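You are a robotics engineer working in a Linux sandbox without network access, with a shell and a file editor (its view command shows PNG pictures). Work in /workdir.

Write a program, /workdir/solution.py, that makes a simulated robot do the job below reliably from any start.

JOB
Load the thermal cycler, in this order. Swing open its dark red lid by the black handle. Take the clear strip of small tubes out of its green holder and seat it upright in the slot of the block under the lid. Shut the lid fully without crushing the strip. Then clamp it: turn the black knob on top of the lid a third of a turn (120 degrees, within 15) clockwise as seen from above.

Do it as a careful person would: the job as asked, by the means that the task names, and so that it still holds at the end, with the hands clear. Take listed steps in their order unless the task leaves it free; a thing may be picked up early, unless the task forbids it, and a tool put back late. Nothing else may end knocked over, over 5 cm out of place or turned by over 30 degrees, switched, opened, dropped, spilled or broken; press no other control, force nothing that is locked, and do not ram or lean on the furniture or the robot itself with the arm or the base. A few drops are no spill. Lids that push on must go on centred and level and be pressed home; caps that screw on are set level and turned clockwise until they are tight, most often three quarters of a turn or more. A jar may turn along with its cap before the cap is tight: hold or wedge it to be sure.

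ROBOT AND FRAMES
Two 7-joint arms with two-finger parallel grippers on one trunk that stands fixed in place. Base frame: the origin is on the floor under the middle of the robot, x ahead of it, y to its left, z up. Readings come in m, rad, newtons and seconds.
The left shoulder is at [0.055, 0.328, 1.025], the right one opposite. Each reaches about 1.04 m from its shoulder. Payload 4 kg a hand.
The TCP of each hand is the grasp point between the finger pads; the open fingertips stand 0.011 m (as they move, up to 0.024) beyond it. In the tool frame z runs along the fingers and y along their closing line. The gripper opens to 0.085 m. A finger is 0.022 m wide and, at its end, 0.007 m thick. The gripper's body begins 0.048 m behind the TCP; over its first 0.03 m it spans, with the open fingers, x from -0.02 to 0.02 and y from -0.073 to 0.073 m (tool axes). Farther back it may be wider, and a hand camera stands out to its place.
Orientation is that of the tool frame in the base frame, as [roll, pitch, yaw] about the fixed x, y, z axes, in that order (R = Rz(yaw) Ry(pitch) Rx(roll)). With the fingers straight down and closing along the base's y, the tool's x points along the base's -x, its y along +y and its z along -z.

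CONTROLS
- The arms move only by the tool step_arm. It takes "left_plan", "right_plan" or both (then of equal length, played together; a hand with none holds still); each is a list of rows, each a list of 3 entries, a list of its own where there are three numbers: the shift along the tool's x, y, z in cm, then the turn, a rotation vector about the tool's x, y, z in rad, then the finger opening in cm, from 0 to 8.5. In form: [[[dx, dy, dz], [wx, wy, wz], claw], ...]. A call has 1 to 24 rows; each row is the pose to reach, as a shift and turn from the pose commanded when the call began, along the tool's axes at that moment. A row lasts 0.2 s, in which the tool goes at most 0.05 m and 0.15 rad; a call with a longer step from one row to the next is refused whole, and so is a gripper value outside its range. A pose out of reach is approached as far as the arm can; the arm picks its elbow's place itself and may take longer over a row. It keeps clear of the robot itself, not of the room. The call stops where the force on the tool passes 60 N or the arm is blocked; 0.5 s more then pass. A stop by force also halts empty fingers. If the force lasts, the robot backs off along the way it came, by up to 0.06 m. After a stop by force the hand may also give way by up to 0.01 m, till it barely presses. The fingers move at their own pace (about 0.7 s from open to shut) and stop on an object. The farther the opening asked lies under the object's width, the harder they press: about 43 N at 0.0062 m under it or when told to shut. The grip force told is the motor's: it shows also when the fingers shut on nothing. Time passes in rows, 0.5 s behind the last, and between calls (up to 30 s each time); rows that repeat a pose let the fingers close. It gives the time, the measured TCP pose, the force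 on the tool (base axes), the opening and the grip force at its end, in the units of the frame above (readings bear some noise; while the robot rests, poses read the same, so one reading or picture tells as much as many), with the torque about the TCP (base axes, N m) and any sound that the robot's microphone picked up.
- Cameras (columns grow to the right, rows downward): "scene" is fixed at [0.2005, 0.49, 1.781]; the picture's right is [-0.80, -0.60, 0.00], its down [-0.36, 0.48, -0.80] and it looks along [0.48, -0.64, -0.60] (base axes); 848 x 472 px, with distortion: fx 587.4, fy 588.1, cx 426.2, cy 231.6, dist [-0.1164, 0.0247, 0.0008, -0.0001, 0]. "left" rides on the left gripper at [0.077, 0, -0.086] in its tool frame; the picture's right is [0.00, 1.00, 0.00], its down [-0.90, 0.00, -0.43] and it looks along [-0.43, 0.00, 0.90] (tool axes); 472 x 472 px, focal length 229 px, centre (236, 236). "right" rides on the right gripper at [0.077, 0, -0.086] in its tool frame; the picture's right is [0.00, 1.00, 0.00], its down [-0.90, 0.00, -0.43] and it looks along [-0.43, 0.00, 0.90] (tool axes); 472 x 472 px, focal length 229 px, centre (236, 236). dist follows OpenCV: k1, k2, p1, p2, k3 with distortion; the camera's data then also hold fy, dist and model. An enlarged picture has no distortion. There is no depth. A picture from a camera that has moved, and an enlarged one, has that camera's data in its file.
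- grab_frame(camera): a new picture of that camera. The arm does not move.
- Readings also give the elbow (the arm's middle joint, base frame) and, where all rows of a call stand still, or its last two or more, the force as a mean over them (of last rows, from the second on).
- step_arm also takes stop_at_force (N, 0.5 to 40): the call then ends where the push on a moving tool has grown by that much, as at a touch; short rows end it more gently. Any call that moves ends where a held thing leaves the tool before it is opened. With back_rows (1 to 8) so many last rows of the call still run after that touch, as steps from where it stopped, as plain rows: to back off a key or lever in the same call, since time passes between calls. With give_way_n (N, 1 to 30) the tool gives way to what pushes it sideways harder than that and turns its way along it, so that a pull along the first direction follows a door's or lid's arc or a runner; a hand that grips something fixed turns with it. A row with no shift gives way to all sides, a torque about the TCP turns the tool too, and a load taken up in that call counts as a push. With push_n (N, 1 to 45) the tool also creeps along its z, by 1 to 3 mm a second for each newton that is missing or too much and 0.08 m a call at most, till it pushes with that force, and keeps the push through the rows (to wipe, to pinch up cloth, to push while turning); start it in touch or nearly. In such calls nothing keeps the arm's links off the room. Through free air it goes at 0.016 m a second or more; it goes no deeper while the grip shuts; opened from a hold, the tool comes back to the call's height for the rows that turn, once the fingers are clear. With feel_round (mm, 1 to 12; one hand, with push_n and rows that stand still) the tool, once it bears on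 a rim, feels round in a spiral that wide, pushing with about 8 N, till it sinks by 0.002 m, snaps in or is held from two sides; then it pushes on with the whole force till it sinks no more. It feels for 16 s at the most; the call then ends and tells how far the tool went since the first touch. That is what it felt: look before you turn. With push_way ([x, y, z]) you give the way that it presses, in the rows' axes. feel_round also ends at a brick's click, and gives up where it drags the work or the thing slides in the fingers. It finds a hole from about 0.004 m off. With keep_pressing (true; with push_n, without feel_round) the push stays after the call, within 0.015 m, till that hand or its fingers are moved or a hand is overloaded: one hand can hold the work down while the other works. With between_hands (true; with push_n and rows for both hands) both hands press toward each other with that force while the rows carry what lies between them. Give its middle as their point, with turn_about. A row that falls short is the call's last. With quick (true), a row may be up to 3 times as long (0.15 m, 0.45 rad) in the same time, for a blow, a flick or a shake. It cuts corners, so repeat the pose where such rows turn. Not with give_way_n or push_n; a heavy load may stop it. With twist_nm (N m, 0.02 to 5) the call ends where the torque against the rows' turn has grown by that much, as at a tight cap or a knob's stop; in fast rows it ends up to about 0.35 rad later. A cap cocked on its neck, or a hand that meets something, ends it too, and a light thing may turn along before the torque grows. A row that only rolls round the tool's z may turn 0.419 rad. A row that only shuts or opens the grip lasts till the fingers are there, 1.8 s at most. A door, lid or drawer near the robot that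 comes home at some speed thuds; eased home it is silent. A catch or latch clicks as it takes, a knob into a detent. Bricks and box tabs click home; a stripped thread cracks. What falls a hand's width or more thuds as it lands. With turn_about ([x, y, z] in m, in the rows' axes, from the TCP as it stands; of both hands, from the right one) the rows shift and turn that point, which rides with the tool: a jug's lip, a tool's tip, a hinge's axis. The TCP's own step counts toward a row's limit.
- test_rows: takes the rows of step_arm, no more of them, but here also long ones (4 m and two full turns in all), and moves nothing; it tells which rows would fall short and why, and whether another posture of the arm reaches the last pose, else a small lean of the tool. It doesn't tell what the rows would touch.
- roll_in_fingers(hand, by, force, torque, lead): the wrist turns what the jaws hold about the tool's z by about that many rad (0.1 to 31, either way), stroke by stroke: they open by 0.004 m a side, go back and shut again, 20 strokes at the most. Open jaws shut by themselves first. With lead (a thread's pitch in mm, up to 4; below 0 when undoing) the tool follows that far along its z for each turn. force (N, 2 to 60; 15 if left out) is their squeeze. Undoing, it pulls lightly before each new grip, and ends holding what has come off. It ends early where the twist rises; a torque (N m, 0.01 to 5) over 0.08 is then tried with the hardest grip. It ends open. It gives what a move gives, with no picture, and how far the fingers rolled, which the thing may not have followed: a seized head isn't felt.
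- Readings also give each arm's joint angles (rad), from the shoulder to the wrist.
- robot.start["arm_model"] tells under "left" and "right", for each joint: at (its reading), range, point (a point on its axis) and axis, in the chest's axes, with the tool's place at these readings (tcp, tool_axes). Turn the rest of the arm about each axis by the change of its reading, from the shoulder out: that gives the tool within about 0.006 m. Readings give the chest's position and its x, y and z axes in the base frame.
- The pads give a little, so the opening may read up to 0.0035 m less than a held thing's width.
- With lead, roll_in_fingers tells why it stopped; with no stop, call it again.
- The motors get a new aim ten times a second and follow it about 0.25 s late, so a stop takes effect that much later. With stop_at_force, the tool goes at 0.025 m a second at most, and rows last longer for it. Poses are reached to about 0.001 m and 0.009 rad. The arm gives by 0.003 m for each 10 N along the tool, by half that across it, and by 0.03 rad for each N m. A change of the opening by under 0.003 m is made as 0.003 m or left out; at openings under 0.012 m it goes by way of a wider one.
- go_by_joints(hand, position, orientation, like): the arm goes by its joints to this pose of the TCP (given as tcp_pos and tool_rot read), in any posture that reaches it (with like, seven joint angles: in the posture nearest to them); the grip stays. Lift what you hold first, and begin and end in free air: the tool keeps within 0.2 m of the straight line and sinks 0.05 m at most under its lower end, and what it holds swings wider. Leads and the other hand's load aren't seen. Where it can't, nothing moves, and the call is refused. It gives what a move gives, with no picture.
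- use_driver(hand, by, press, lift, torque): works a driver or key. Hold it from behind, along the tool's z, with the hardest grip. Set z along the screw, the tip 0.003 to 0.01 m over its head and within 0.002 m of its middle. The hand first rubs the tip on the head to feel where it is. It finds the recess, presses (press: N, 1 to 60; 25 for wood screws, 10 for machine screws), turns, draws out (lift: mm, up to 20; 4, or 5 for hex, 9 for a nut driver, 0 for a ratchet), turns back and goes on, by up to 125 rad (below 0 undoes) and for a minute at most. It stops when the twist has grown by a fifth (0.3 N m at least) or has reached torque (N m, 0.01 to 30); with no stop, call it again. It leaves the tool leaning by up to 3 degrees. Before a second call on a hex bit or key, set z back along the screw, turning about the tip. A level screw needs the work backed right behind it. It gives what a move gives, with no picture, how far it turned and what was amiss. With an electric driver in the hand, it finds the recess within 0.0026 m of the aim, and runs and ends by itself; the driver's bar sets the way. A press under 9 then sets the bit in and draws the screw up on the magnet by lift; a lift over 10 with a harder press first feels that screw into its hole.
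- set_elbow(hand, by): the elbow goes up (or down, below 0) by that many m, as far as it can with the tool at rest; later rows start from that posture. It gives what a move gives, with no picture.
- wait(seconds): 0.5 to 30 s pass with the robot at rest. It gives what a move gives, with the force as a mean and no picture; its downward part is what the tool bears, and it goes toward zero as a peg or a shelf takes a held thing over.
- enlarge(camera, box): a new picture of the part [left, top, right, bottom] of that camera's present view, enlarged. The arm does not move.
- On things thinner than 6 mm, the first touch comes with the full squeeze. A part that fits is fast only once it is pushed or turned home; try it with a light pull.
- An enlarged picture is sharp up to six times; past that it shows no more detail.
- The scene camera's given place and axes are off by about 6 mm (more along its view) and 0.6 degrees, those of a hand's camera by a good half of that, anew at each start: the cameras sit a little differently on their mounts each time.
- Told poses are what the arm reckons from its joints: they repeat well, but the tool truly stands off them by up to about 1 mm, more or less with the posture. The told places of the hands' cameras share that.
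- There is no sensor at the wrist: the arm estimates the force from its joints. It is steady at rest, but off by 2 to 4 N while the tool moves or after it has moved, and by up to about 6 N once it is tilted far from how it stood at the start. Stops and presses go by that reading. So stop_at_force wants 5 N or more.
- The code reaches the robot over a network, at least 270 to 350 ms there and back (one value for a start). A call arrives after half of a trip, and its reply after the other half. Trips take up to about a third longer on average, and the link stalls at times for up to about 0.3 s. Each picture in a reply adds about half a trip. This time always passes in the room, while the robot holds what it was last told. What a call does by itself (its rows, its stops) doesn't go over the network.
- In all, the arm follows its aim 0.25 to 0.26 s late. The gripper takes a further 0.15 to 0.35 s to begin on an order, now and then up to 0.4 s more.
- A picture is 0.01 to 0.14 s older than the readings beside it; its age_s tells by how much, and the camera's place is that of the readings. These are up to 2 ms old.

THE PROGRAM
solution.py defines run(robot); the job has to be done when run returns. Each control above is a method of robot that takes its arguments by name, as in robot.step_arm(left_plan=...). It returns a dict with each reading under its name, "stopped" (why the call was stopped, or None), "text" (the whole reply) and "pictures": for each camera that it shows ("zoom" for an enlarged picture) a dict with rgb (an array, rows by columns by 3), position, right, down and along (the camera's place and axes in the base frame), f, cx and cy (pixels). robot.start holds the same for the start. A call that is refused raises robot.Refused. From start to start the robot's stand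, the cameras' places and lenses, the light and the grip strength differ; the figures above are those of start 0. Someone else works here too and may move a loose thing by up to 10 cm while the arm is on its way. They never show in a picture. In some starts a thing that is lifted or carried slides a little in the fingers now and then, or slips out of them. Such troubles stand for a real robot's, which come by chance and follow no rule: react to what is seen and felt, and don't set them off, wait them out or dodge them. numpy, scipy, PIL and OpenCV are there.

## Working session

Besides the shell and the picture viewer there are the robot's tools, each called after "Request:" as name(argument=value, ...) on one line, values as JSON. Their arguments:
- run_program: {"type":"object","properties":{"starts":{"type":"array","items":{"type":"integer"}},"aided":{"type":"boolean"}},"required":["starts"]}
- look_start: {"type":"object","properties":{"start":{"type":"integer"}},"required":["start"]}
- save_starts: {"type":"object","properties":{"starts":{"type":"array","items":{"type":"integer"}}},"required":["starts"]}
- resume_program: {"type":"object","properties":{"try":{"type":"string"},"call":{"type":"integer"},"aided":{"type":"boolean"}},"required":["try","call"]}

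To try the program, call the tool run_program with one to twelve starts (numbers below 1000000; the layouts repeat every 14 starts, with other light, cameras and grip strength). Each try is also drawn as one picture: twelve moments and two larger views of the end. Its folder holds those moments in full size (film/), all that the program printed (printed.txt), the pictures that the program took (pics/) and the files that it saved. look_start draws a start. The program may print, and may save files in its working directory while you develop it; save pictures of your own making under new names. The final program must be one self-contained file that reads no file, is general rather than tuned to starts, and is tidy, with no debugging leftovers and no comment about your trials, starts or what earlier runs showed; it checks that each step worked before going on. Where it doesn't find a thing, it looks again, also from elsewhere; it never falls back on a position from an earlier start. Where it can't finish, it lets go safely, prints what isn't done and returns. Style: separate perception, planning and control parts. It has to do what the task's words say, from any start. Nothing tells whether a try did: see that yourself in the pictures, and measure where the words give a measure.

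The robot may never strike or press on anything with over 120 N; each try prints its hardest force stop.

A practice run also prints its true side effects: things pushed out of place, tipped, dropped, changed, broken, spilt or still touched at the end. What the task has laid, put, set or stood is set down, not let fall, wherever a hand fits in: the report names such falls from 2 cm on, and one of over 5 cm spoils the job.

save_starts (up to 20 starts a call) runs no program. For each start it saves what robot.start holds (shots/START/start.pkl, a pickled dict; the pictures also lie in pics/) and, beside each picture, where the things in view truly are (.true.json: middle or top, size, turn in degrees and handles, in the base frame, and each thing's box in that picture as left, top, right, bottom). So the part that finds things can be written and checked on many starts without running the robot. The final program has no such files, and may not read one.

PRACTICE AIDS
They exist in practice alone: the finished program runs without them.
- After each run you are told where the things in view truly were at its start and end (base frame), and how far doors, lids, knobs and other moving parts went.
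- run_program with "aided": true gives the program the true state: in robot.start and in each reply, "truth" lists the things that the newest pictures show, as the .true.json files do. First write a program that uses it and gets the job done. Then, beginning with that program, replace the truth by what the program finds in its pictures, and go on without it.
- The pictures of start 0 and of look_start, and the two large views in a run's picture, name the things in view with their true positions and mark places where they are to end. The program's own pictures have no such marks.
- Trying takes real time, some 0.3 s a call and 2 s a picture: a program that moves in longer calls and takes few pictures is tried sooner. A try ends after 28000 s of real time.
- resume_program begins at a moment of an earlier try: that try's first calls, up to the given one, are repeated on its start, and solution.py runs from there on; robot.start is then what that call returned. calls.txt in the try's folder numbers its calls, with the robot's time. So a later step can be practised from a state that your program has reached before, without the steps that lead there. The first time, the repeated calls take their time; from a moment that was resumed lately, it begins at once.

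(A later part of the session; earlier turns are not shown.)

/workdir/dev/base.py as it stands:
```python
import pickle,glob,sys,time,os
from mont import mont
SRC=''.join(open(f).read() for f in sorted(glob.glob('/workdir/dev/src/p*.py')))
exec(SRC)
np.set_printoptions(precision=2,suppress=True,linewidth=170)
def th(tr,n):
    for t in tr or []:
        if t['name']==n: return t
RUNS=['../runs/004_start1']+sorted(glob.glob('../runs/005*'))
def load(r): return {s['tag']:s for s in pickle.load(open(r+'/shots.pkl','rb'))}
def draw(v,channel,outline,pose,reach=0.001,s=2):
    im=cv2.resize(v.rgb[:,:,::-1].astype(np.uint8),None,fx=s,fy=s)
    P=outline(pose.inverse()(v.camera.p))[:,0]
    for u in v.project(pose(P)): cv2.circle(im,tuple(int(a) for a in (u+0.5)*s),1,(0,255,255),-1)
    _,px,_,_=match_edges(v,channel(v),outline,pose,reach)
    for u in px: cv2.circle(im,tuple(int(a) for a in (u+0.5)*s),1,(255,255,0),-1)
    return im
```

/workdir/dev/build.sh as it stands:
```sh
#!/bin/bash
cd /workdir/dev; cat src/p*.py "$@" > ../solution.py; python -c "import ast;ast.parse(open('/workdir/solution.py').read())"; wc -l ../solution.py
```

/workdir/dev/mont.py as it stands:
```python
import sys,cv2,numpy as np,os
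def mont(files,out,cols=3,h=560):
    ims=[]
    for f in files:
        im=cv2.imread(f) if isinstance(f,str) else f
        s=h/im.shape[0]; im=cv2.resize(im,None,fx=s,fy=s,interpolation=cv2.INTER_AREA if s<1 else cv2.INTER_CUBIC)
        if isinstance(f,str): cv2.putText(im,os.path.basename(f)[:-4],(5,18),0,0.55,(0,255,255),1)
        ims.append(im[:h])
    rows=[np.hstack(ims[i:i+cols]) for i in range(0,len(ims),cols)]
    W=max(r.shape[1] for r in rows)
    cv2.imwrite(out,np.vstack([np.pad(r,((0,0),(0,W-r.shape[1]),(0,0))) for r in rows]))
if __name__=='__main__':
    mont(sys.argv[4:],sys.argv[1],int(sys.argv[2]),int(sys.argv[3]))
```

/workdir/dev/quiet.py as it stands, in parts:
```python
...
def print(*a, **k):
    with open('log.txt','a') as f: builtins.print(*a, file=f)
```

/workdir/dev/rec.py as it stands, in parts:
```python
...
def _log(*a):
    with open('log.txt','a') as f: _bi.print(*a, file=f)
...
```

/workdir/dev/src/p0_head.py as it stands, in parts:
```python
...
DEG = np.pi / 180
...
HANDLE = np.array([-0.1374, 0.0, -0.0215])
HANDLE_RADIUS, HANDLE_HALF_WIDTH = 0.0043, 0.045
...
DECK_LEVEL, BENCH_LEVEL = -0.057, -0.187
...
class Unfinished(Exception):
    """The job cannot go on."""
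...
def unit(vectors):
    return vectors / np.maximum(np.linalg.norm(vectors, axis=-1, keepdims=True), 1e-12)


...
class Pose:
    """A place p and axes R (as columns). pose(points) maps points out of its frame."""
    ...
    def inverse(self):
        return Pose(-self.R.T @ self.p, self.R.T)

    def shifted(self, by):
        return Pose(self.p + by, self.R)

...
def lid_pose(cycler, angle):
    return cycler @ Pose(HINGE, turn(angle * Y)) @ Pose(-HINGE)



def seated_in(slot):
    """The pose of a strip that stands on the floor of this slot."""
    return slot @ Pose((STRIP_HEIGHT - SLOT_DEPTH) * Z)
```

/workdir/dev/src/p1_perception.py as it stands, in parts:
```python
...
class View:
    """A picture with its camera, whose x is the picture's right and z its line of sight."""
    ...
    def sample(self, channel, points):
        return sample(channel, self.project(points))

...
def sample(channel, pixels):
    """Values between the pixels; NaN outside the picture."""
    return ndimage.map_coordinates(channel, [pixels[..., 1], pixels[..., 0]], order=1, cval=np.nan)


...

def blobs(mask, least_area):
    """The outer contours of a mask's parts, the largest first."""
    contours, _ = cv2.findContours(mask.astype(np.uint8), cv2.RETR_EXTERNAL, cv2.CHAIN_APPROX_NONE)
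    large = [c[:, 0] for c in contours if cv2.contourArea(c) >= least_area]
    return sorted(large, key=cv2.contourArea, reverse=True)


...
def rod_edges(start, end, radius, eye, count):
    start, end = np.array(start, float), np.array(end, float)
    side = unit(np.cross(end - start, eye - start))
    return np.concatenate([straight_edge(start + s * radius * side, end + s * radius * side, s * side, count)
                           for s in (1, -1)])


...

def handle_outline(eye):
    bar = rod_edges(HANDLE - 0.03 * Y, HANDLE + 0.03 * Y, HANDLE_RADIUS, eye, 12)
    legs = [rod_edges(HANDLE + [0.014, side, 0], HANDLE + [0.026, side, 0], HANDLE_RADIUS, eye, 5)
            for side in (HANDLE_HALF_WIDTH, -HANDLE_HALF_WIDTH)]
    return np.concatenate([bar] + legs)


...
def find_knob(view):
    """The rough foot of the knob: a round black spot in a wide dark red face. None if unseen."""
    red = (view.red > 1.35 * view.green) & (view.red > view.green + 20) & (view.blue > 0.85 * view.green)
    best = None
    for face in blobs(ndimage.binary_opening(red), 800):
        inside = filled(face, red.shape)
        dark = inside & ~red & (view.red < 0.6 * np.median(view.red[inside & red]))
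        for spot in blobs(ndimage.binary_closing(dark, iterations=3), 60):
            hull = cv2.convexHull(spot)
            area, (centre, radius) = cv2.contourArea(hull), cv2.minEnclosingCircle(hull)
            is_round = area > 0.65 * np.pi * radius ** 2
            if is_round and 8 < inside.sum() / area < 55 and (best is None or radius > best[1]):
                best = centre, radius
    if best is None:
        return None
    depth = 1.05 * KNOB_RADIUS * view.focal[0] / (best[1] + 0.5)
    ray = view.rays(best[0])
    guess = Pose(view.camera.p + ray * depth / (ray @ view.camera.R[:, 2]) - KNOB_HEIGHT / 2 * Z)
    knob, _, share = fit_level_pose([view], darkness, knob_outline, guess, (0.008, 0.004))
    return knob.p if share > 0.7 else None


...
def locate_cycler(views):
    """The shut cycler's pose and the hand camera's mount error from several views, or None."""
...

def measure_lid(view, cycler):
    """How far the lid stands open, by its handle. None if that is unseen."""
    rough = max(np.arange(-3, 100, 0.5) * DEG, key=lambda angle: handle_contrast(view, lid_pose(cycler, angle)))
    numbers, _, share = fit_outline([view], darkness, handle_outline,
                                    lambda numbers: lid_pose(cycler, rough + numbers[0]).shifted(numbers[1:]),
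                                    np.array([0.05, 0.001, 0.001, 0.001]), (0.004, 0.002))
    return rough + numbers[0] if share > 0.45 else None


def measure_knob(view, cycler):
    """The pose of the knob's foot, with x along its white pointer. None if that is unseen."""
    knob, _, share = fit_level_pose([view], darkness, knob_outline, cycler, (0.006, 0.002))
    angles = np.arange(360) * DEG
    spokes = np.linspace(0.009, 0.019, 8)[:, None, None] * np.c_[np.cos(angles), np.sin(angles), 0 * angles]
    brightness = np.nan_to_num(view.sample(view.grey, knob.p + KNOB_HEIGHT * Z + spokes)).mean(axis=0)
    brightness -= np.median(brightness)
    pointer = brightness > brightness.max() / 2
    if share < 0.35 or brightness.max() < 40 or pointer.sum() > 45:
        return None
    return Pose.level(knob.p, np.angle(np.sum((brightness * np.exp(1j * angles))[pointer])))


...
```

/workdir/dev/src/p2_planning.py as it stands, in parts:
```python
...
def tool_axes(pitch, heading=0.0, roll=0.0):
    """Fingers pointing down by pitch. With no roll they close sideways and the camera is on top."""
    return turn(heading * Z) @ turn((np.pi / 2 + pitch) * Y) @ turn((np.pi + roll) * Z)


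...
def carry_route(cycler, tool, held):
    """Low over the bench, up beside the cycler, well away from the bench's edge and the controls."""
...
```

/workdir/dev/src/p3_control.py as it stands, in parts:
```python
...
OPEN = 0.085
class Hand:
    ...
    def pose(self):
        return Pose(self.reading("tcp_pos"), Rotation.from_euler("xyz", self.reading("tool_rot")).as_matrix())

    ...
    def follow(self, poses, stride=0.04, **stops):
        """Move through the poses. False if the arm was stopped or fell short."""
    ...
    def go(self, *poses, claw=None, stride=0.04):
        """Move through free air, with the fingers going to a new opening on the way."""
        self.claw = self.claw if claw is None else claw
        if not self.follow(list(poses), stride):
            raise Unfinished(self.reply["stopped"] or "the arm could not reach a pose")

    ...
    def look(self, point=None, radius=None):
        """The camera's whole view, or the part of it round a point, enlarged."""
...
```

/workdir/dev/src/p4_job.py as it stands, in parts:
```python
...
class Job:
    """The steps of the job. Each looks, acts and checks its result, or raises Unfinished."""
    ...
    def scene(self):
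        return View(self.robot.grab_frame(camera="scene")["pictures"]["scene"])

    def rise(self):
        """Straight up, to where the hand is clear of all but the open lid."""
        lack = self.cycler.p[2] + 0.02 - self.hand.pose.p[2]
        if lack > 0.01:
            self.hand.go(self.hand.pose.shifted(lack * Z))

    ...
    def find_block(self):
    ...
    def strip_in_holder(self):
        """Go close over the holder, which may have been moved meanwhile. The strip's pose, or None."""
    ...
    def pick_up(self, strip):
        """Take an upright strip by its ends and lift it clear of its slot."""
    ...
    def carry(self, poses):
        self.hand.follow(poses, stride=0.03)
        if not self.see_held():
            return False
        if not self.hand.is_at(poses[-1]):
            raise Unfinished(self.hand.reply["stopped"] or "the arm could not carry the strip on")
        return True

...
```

```bash
cd /workdir; cat > dev/lg <<'EOF'
#!/bin/bash
# lg run from to
awk -v a=${2:-0} -v b=${3:-9999} '{if($1+0>0)n=$1+0; if(n>=a&&n<=b)print}' /workdir/runs/$1/log.txt | cut -c1-175 | sed 's/find_cycler/FC/;s/open_lid/OL/;s/load_strip/LS/;s/shut_lid/SL/;s/clamp_lid/CL/'
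EOF
chmod +x dev/lg; for s in 14 15 16 17 18 19 20 21 22 23 24 25; do echo $s $(grep measure_lid runs/008_start$s/log.txt | awk '{print $3}'); done; dev/lg 008_start25 35 45; dev/lg 008_start15 12 22
cat > dev/pic.py <<'EOF'
import sys,pickle,cv2
from mont import mont
# pic.py cols h run:n,n ...
ims=[]
for a in sys.argv[3:]:
    r,ns=a.split(':'); S=pickle.load(open(f'/workdir/runs/{r}/shots.pkl','rb'))
    for s in S:
        if any((n.isdigit() and int(n)==s['n']) or (not n.isdigit() and n in s['tag']) for n in ns.split(',')):
            im=s['pic']['rgb'][:,:,::-1].copy(); cv2.putText(im,r[4:]+' '+str(s['n']),(5,18),0,0.6,(0,255,255),1); ims.append(im)
mont(ims,'/workdir/my/a.png',int(sys.argv[1]),int(sys.argv[2]))
EOF
cd dev; python pic.py 4 380 008_start17:13,15 008_start20:13 008_start16:13 008_start15:13,15 008_start21:13 008_start22:13
```

```text
14 -0.1 77.5 77.5 None None None -0.1
15 None 27.2 None 26.9 None 26.9 None 27.1
16 0.0 77.2 77.2 0.0
17 None None None None
18 -0.0 77.3 77.2 -0.1
19 0.0 76.9 76.9 0.1
20 None None None None
21 None None None None
22 None None None None
23 None None None 0.0 76.9 77.2 -0.0
24 None None None None
25 -0.1 77.4
35 LS/pick_up l t73 [608.1 -99.  976.2] F [-2.5  1.9  1.2] Tz -0.19 w 75.9 18.1 
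36 LS/pick_up/see_held enlarge left
     = locate_strip [611.  -98.1 974.8] r[-0.1  3.8 -0.1]
37 LS/carry l t76 [ 795.8  -81.  1110.3] F [-1.8  1.1  1.4] Tz -0.05 w 75.9 22.1 
38 LS/carry/see_held enlarge left
     = locate_strip [ 796.7  -80.4 1109. ] r[-0.  -2.1 -0.1]
39 LS/carry l t79 [ 886.8  139.5 1106.2] F [-0.7  1.7  1.5] Tz -0.02 w 75.9 22.8 
40 LS/carry/see_held enlarge left
     = locate_strip [ 889.5  140.2 1104.3] r[-0.1  2.  -0.3]
41 LS/stand_in/carry l t82 [ 886.3  139.5 1096.8] F [-0.1  1.4  1.9] Tz 0.10 w 72.5 0.0 stopped in row 1 (left hand): th
42 LS/rise l t83 [ 886.3  139.9 1117.3] F [0.4 0.2 1.1] Tz 0.28 w 72.5 0.0 
43 LS grab_frame left
44 LS/scene grab_frame scene
45 let_go l t86 [ 886.1  139.5 1117.7] F [-0.2  0.6  0. ] Tz 0.22 w 85.1 0.0 
12 OL/see_lid l t30 [ 659.7   90.2 1103.8] F [-2.2 -0.5 -2.6] Tz -0.10 w 28.4 0.1 
13 OL/see_lid enlarge left
     = measure_lid None
14 OL/see_lid l t32 [ 728.9   91.7 1239.6] F [-3.3  1.6 -2.6] Tz -0.38 w 28.4 0.0 
15 OL/see_lid enlarge left
     = measure_lid 27.2 deg
16 OL/swing_lid l t34 [ 758.7   90.2 1196.7] F [-2.6  1.3 -2.6] Tz -0.35 w 28.4 0.0 
17 OL/swing_lid l t36 [ 797.8   91.3 1190.3] F [-2.8  1.7 -3.1] Tz -0.44 w 28.4 0.1 
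18 OL/swing_lid l t38 [ 797.7   91.3 1190.3] F [-2.9  1.8 -3.2] Tz -0.46 w 4.8 0.0 
19 OL/swing_lid l t39 [ 797.7   91.3 1190.3] F [-3.   1.9 -3.1] Tz -0.47 w 28.0 0.1 
20 OL/swing_lid l t40 [ 758.    91.  1196.6] F [-2.1  1.3 -2.3] Tz -0.36 w 28.0 0.1 
21 OL/swing_lid/see_lid l t42 [ 877.    90.9 1299.2] F [-3.2  2.  -0.1] Tz -0.46 w 28.0 0.0 
22 OL/swing_lid/see_lid enlarge left
     = measure_lid None
```

View /workdir/my/a.png

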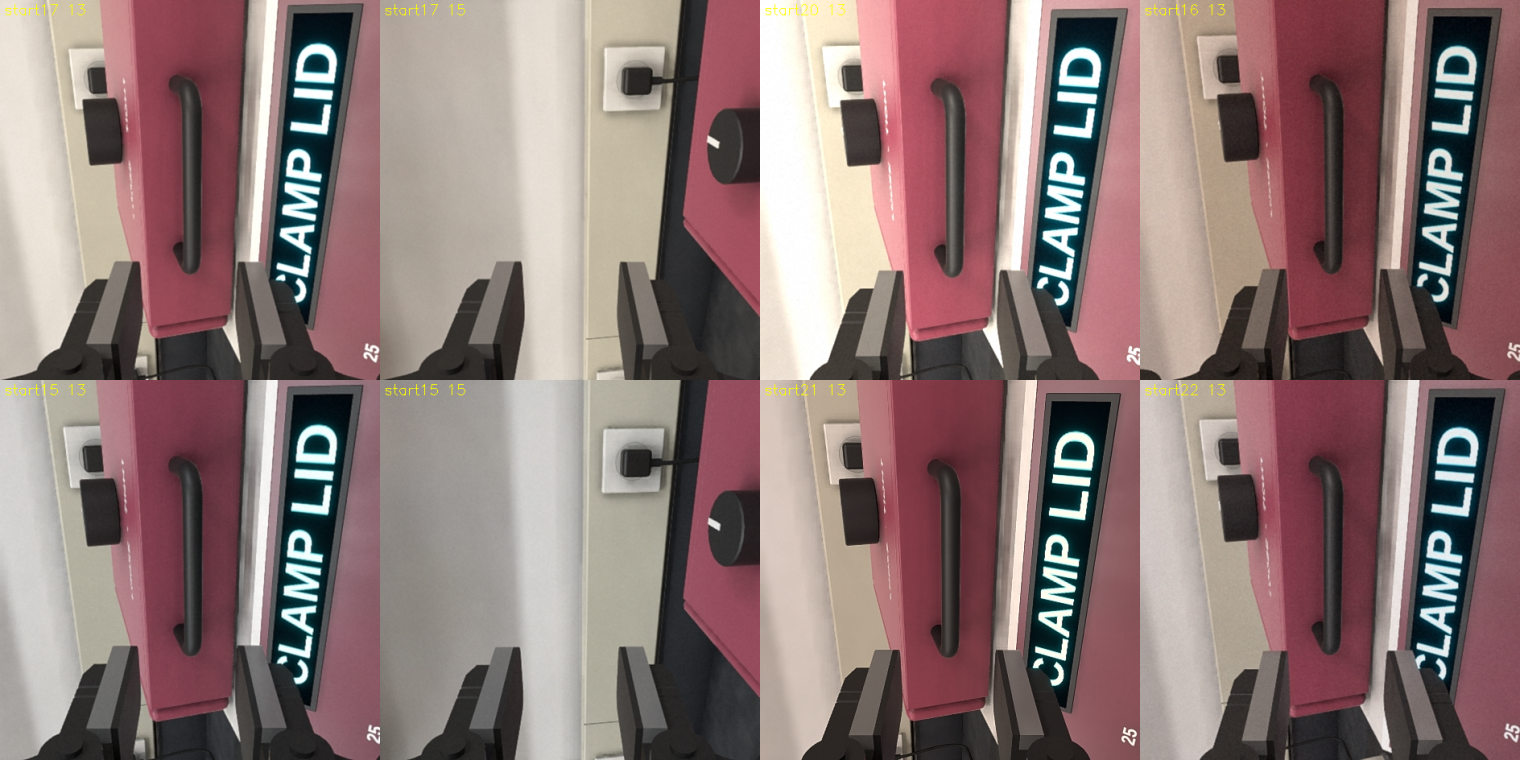

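```bash
cd /workdir/dev; python - <<'EOF'
s=open('src/p1_perception.py').read()
s=s.replace('''def handle_outline(eye):
    bar = rod_edges(HANDLE - 0.03 * Y, HANDLE + 0.03 * Y, HANDLE_RADIUS, eye, 12)
    legs = [rod_edges(HANDLE + [0.014, side, 0], HANDLE + [0.026, side, 0], HANDLE_RADIUS, eye, 5)
            for side in (HANDLE_HALF_WIDTH, -HANDLE_HALF_WIDTH)]
    return np.concatenate([bar] + legs)
''','''def bar_outline(eye):
    return rod_edges(HANDLE - 0.03 * Y, HANDLE + 0.03 * Y, HANDLE_RADIUS, eye, 12)


def handle_outline(eye):
    legs = [rod_edges(HANDLE + [0.014, side, 0], HANDLE + [0.026, side, 0], HANDLE_RADIUS, eye, 5)
            for side in (HANDLE_HALF_WIDTH, -HANDLE_HALF_WIDTH)]
    return np.concatenate([bar_outline(eye)] + legs)
''')
i=s.index('def measure_lid'); j=s.index('def measure_knob')
s=s[:i]+'''def bar_contrast(view, lid):
    """How well a dark bar shows at the handle's place: darker than both its sides and beyond its end."""
    side = unit(np.cross(Y, lid.inverse()(view.camera.p) - HANDLE))
    bar = HANDLE + np.linspace(-0.03, 0.03, 13)[:, None] * Y
    inner, above, below = (view.sample(view.red, lid(bar + k * HANDLE_RADIUS * side)) for k in (0, 2, -2))
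    ends = view.sample(view.red, lid(HANDLE + 1.4 * HANDLE_HALF_WIDTH * np.array([Y, -Y])))
    return np.median(np.nan_to_num(np.minimum(np.minimum(above, below), np.nan_to_num(ends).max()) - inner))


def measure_lid(view, cycler):
    """How far the lid stands open, by its handle. None if that is unseen."""
    rough = max(np.arange(-3, 100, 0.25) * DEG, key=lambda angle: bar_contrast(view, lid_pose(cycler, angle)))
    if bar_contrast(view, lid_pose(cycler, rough)) < 25:
        return None
    numbers, _, share = fit_outline([view], darkness, bar_outline,
                                    lambda numbers: lid_pose(cycler, rough + numbers[0]).shifted(numbers[1:]),
                                    np.array([0.05, 0.001, 0.001, 0.001]), (0.004, 0.002))
    return rough + numbers[0] if share > 0.4 else None


'''+s[j:]
open('src/p1_perception.py','w').write(s)
EOF
cat >> base.py <<'EOF'
def shots(r): return pickle.load(open(f'/workdir/runs/{r}/shots.pkl','rb'))
_C={}
def calib(r):
    f=f'/workdir/runs/{r}/calib.pkl'
    if not os.path.exists(f):
        c,m=locate_cycler([View(s['pic']) for s in shots(r) if s['tag'].endswith('find_cycler') and s['pic']['f']>240][-4:])
        pickle.dump((c.p,c.R,m),open(f,'wb'))
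    p,R,m=pickle.load(open(f,'rb')); return Pose(p,R),m
def allruns(*pre): return [os.path.basename(d) for p in pre for d in sorted(glob.glob(f'/workdir/runs/{p}_*')) if os.path.exists(d+'/shots.pkl')]
EOF
cat > t_lid.py <<'EOF'
from base import *
_f=fit_outline
def fit_outline(*a,**k):
    global SH
    r=_f(*a,**k); SH=r[2]; return r
for r in allruns(*sys.argv[1:]):
    c,m=calib(r); out=[r]
    for s in shots(r):
        if 'see_lid' in s['tag']:
            v=View(s['pic'],m); SH=0; a=measure_lid(v,c)
            b=max(bar_contrast(v,lid_pose(c,x)) for x in np.arange(-3,100,0.25)*DEG)
            out.append(f"{a if a is None else round(a/DEG,1)}({b:.0f},{SH:.2f})")
    print(*out)
EOF
python t_lid.py 008
```

```text
008_start14 None(71,0.00) 78.1(166,0.00) 77.9(174,0.00) None(77,0.00) 27.3(96,0.00) None(58,0.00) -1.1(83,0.00)
008_start15 None(75,0.00) 27.3(79,0.00) None(41,0.00) 27.0(82,0.00) None(0,0.00) 27.0(77,0.00) None(43,0.00) None(84,0.00)
008_start16 None(76,0.00) 77.7(153,0.00) 77.3(163,0.00) None(78,0.00)
008_start17 -0.8(86,0.00) 27.1(92,0.00) None(2,0.00) -0.9(83,0.00)
008_start18 -1.1(86,0.00) 77.7(179,0.00) 77.7(189,0.00) None(83,0.00)
008_start19 None(88,0.00) 77.8(183,0.00) 77.6(180,0.00) None(86,0.00)
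008_start20 None(104,0.00) 27.8(128,0.00) None(1,0.00) None(109,0.00)
008_start21 -0.8(78,0.00) 27.6(81,0.00) None(0,0.00) -0.9(73,0.00)
008_start22 None(78,0.00) 28.1(85,0.00) None(33,0.00) None(73,0.00)
008_start23 None(106,0.00) None(145,0.00) None(74,0.00) None(107,0.00) 74.7(200,0.00) 77.2(199,0.00) None(105,0.00)
008_start24 -0.9(91,0.00) None(35,0.00) None(0,0.00) -1.0(92,0.00)
008_start25 None(71,0.00) 77.7(155,0.00)
```

```bash
cd /workdir/dev; cat > t.py <<'EOF'
from base import *
ims=[]
for r,n in (('008_start17',13),('008_start16',13),('008_start15',15)):
    c,m=calib(r); s=[s for s in shots(r) if s['n']==n][0]; v=View(s['pic'],m)
    A=np.arange(-3,100,0.25)*DEG; b=np.array([bar_contrast(v,lid_pose(c,x)) for x in A]); k=b.argmax(); print(A[k]/DEG,b[max(0,k-8):k+9].round())
    for a in (A[k],0):
        n_,_,sh=fit_outline([v],darkness,bar_outline,lambda n:lid_pose(c,a+n[0]).shifted(n[1:]),np.array([0.05,.001,.001,.001]),(0.004,0.002)); print((a+n_[0])/DEG,n_[1:]*1000,sh)
    ims.append(draw(v,darkness,bar_outline,lid_pose(c,A[k]),0.004))
mont(ims,'../my/a.png',3,520)
EOF
python t.py
```

```text
-0.5 [-88. -84. -72. -49. -26. -17. -38.  19.  86.  82.  68.  45.  21.  22.  40. -46. -86.]
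-0.7993649188906288 [-0.    0.   -0.01] 0.4583333333333333
0.21718344476548807 [ 0.28  0.   -0.03] 0.9583333333333334
-0.75 [-79. -74. -66. -49. -27. -15. -38.  -4.  76.  72.  63.  46.  23.  19.  40. -16. -78.]
-0.8047154488403958 [-0. -0. -0.] 0.2916666666666667
0.005604791713024194 [ 0.28  0.   -0.03] 0.9583333333333334
27.75 [-124. -117.  -73.   -4.   36.   62.   63.   68.   79.   70.   62. -116. -130. -132. -132. -139. -147.]
27.31736832248507 [-0.79 -0.01  0.52] 0.75
0.0 [0. 0. 0.] 0.0
```

View /workdir/my/a.png

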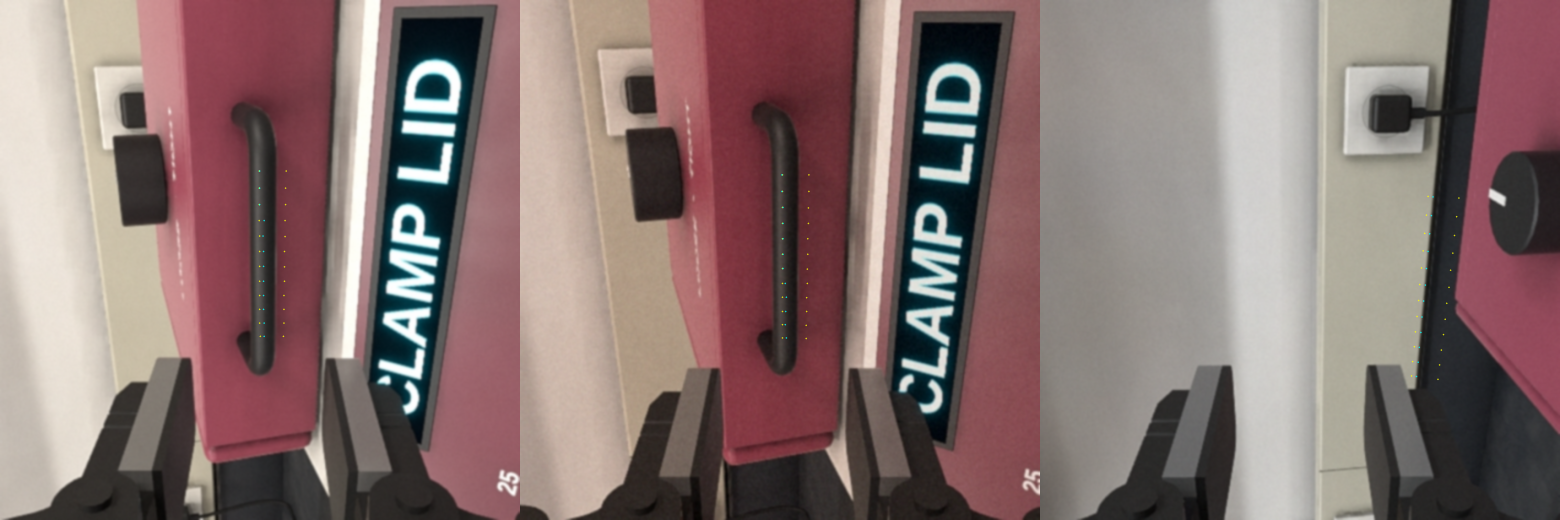

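```bash
cd /workdir/dev; python - <<'EOF'
s=open('src/p1_perception.py').read()
i=s.index('def bar_contrast'); j=s.index('def measure_lid')
s=s[:i]+'''def bar_contrast(view, lid):
    """How well a dark bar shows at the handle's place: darker than both its sides and beyond its end."""
    eye = lid.inverse()(view.camera.p)
    across = HANDLE_RADIUS * np.array([-1.6, 1.6, -0.6, 0, 0.6])[:, None, None] * unit(np.cross(Y, eye - HANDLE))
    reds = view.sample(view.red, lid(HANDLE + np.linspace(-0.03, 0.03, 13)[:, None] * Y + across))
    beyond = view.sample(view.red, lid(HANDLE + np.copysign(1.4 * HANDLE_HALF_WIDTH, eye[1]) * Y + across)).mean()
    return np.median(np.nan_to_num(np.minimum(reds[:2].min(axis=0), beyond) - reds[2:].max(axis=0)))


'''+s[j:]
s=s.replace('''rough)) < 25:''','''rough)) < 20:''').replace('''(0.004, 0.002))
    return rough + numbers[0] if share > 0.4 else None''','''(0.003, 0.0015))
    return rough + numbers[0] if share > 0.45 else None''')
open('src/p1_perception.py','w').write(s)
EOF
sed -i 's/^_f=fit_outline/import base as B_\n_f=fit_outline/; s/^for r in allruns/B_.fit_outline=fit_outline\nfor r in allruns/' t_lid.py; python t_lid.py 008
```

```text
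008_start14 -0.1(32,0.96) 78.3(129,1.00) 78.3(135,1.00) -0.2(32,0.96) 27.3(34,0.75) None(0,0.00) -0.2(34,0.96)
008_start15 0.0(23,0.96) 27.3(36,0.75) None(0,0.00) 27.0(36,0.75) None(0,0.00) 27.0(34,0.75) None(0,0.00) 27.2(40,0.75)
008_start16 -0.0(29,0.96) 78.0(101,1.00) 77.6(109,1.00) -0.0(34,0.96)
008_start17 0.2(34,0.96) 27.1(41,0.75) None(0,0.00) 0.1(33,0.96)
008_start18 -0.1(34,0.96) 78.2(116,1.00) 77.9(132,1.00) -0.2(27,0.96)
008_start19 0.0(32,0.96) 78.0(125,1.00) 78.0(119,1.00) 0.1(34,0.96)
008_start20 -0.2(32,0.96) None(59,0.25) None(0,0.00) -0.2(39,0.96)
008_start21 0.2(33,0.96) None(36,0.25) None(0,0.00) 0.1(27,0.96)
008_start22 0.2(36,0.96) None(39,0.25) None(0,0.00) 0.1(33,0.96)
008_start23 0.1(44,1.00) 27.4(49,0.71) None(0,0.00) 0.0(41,0.96) 77.3(133,1.00) 77.2(127,1.00) -0.0(48,0.96)
008_start24 0.1(31,1.00) 26.9(32,0.75) None(0,0.00) 0.1(28,0.96)
008_start25 -0.1(33,0.96) 78.1(115,1.00)
```

```bash
cd /workdir/dev; python - <<'EOF'
s=open('src/p1_perception.py').read()
i=s.index('def bar_contrast'); j=s.index('def measure_knob')
s=s[:i]+'''def bar_contrast(view, lid):
    """How much darker the handle's bar is than both its sides, were the lid at this pose."""
    side = unit(np.cross(Y, lid.inverse()(view.camera.p) - HANDLE))
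    across = HANDLE_RADIUS * np.array([-1.6, 1.6, -0.6, 0, 0.6])[:, None, None] * side
    reds = view.sample(view.red, lid(HANDLE + np.linspace(-0.03, 0.03, 13)[:, None] * Y + across))
    return np.median(np.nan_to_num(reds[:2].min(axis=0) - reds[2:].max(axis=0)))


def measure_lid(view, cycler):
    """How far the lid stands open, by its handle and the red body behind that. None if unseen."""
    red = dark_red(view).astype(np.float32)
    body = HANDLE + [[0.045, y, z] for y in np.linspace(-0.05, 0.05, 11) for z in (-0.012, 0.012)]
    angles = [angle for angle in np.arange(-3, 100, 0.25) * DEG
              if np.sum(view.sample(red, lid_pose(cycler, angle)(body)) > 0.5) > len(body) / 2]
    if not angles:
        return None
    rough = max(angles, key=lambda angle: bar_contrast(view, lid_pose(cycler, angle)))
    numbers, _, share = fit_outline([view], darkness, bar_outline,
                                    lambda numbers: lid_pose(cycler, rough + numbers[0]).shifted(numbers[1:]),
                                    np.array([0.05, 0.001, 0.001, 0.001]), (0.003, 0.0015))
    return rough + numbers[0] if share > 0.6 else None


'''+s[j:]
s=s.replace('''    red = (view.red > 1.35 * view.green) & (view.red > view.green + 20) & (view.blue > 0.85 * view.green)
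''','''    red = dark_red(view)
''').replace('''def blobs(mask''','''def dark_red(view):
    return (view.red > 1.35 * view.green) & (view.red > view.green + 20) & (view.blue > 0.85 * view.green)


def blobs(mask''')
open('src/p1_perception.py','w').write(s)
EOF
python t_lid.py 008 007
```

```text
008_start14 -0.1(32,0.96) 78.3(130,1.00) 78.3(135,1.00) -0.2(32,0.96) None(107,0.04) None(0,0.00) -0.2(34,0.96)
008_start15 0.0(23,0.96) None(111,0.08) None(0,0.00) None(119,0.08) None(0,0.00) None(110,0.08) None(0,0.00) None(119,0.12)
008_start16 -0.0(29,0.96) 78.0(101,1.00) 77.6(109,1.00) -0.0(34,0.96)
008_start17 0.2(34,0.96) None(121,0.08) None(0,0.00) 0.1(33,0.96)
008_start18 -0.1(34,0.96) 78.2(116,1.00) 77.9(134,1.00) -0.2(27,0.96)
008_start19 0.0(32,0.96) 78.0(125,1.00) 78.0(119,1.00) 0.1(34,0.96)
008_start20 -0.2(32,0.96) None(164,0.00) None(0,0.00) -0.2(39,0.96)
008_start21 0.2(33,0.96) None(117,0.00) None(0,0.00) 0.1(27,0.96)
008_start22 0.2(36,0.96) None(108,0.00) None(0,0.00) 0.1(33,0.96)
008_start23 0.1(44,1.00) None(148,0.08) None(0,0.00) 0.0(41,0.96) 77.3(133,1.00) 77.2(127,1.00) -0.0(48,0.96)
008_start24 0.1(31,1.00) None(112,0.08) None(0,0.00) 0.1(28,0.96)
008_start25 -0.1(33,0.96) 78.1(115,1.00)
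007_start1 0.0(31,0.96) 76.9(143,1.00) 76.9(129,1.00) 0.0(32,0.96)
```

```bash
cd /workdir/dev; cat > hook.py <<'EOF'

# ---- development only: let the strip go at some point of the carry
_H=dict(k=0,rng=None,drops=0)
def _hook(rec,name,where,kw):
    if _H['rng'] is None:
        _H['rng']=np.random.default_rng(int(abs(rec.start['pictures']['scene']['position'][0])*1e5)+_SEED)
        _H['at']=_H['rng'].choice(_WHEN)
    if name!='step_arm' or 'left_plan' not in kw or _H['drops']>=_DROPS or 'recover' in where: return
    plan=kw['left_plan']
    if abs(plan[0][2]-7.2)<0.01 and rec.last['left_gripper_force']>5 and len(plan)>=1:
        if _H['k']==_H['at']:
            row=int(_H['rng'].integers(0,len(plan)))
            kw['left_plan']=[[r[0],r[1],8.5] for r in plan[:row+1]][-1:] if row==0 else [[r[0],r[1],r[2] if i<row-1 else 8.5] for i,r in enumerate(plan[:row+2])]
            if _H['at']==0: kw['left_plan']=plan+[[plan[-1][0],plan[-1][1],8.5]]*2
            _log('##### DROP in call',_H['k'],'row',row,'of',len(plan))
            _H['drops']+=1; _H['k']=0; _H['at']=_H['rng'].choice(_WHEN)
            return kw
        _H['k']+=1
    elif plan[0][2]>8: _H['k']=0
EOF
cat > e5.py <<'EOF'

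_SEED,_WHEN,_DROPS=0,[0,1,1,2,2,2],1
def _load(self):
    hand=self.hand
    self.block = self.find_block()
    hand.go(hand.pose.shifted(-0.12 * self.cycler.R[:, 0]))
    strip = self.strip_in_holder()
    over_slot = seated_in(self.block).shifted(0.03 * Z)
    self.pick_up(strip) and self.carry(carry_route(self.cycler, hand.pose, self.held)) and self.carry([over_slot @ self.held.inverse()])
    lost=hand.pose.p; hand.claw=OPEN
    self.rise()
    def truth():
        for t in self.robot.shots[-1]['truth'] or []:
            if t['name']=='reaction tube strip': return t
    deck=abs(lost[1]-self.cycler.p[1])<0.13
    spot=np.r_[lost[:2],self.cycler.p[2]+DECK_LEVEL if deck else self.bench]
    axes=tool_axes(40*DEG,-15*DEG)
    def aim(spot,axes,d): return Pose(spot-axes@hand.mount(d*Z),axes)
    hand.go(aim(spot,axes,0.28)); hand.look(); t=truth(); hand.look(spot,0.14)
    if t is None: self.scene(); t=truth()
    _log('LOST at',lost*1000,'TRUTH',t)
    if t and t['centre'][2]>0.9:
        c=np.array(t['centre'])
        for h,p in ((-35,45),(10,35)):
            pose=aim(c,tool_axes(p*DEG,h*DEG),0.20)
            if pose.p[2]<1.10: pose=aim(c,tool_axes(p*DEG,h*DEG),0.30)
            hand.follow([pose]); hand.look(c,0.06)
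    raise Unfinished('dev')
Job.load_strip=_load
EOF
./build.sh rec.py hook.py e5.py; python - <<'EOF'
import pickle
S=pickle.load(open('/workdir/shots/0/start.pkl','rb')); print(S['arm_model']['left']['range'])
EOF
```

```text
964 ../solution.py
[[-3.05433, 3.05433], [-2.19911, 2.19911], [-3.05433, 3.05433], [0.03491, 2.53073], [-3.05433, 3.05433], [-2.04204, 2.04204], [-3.05433, 3.05433]]
```

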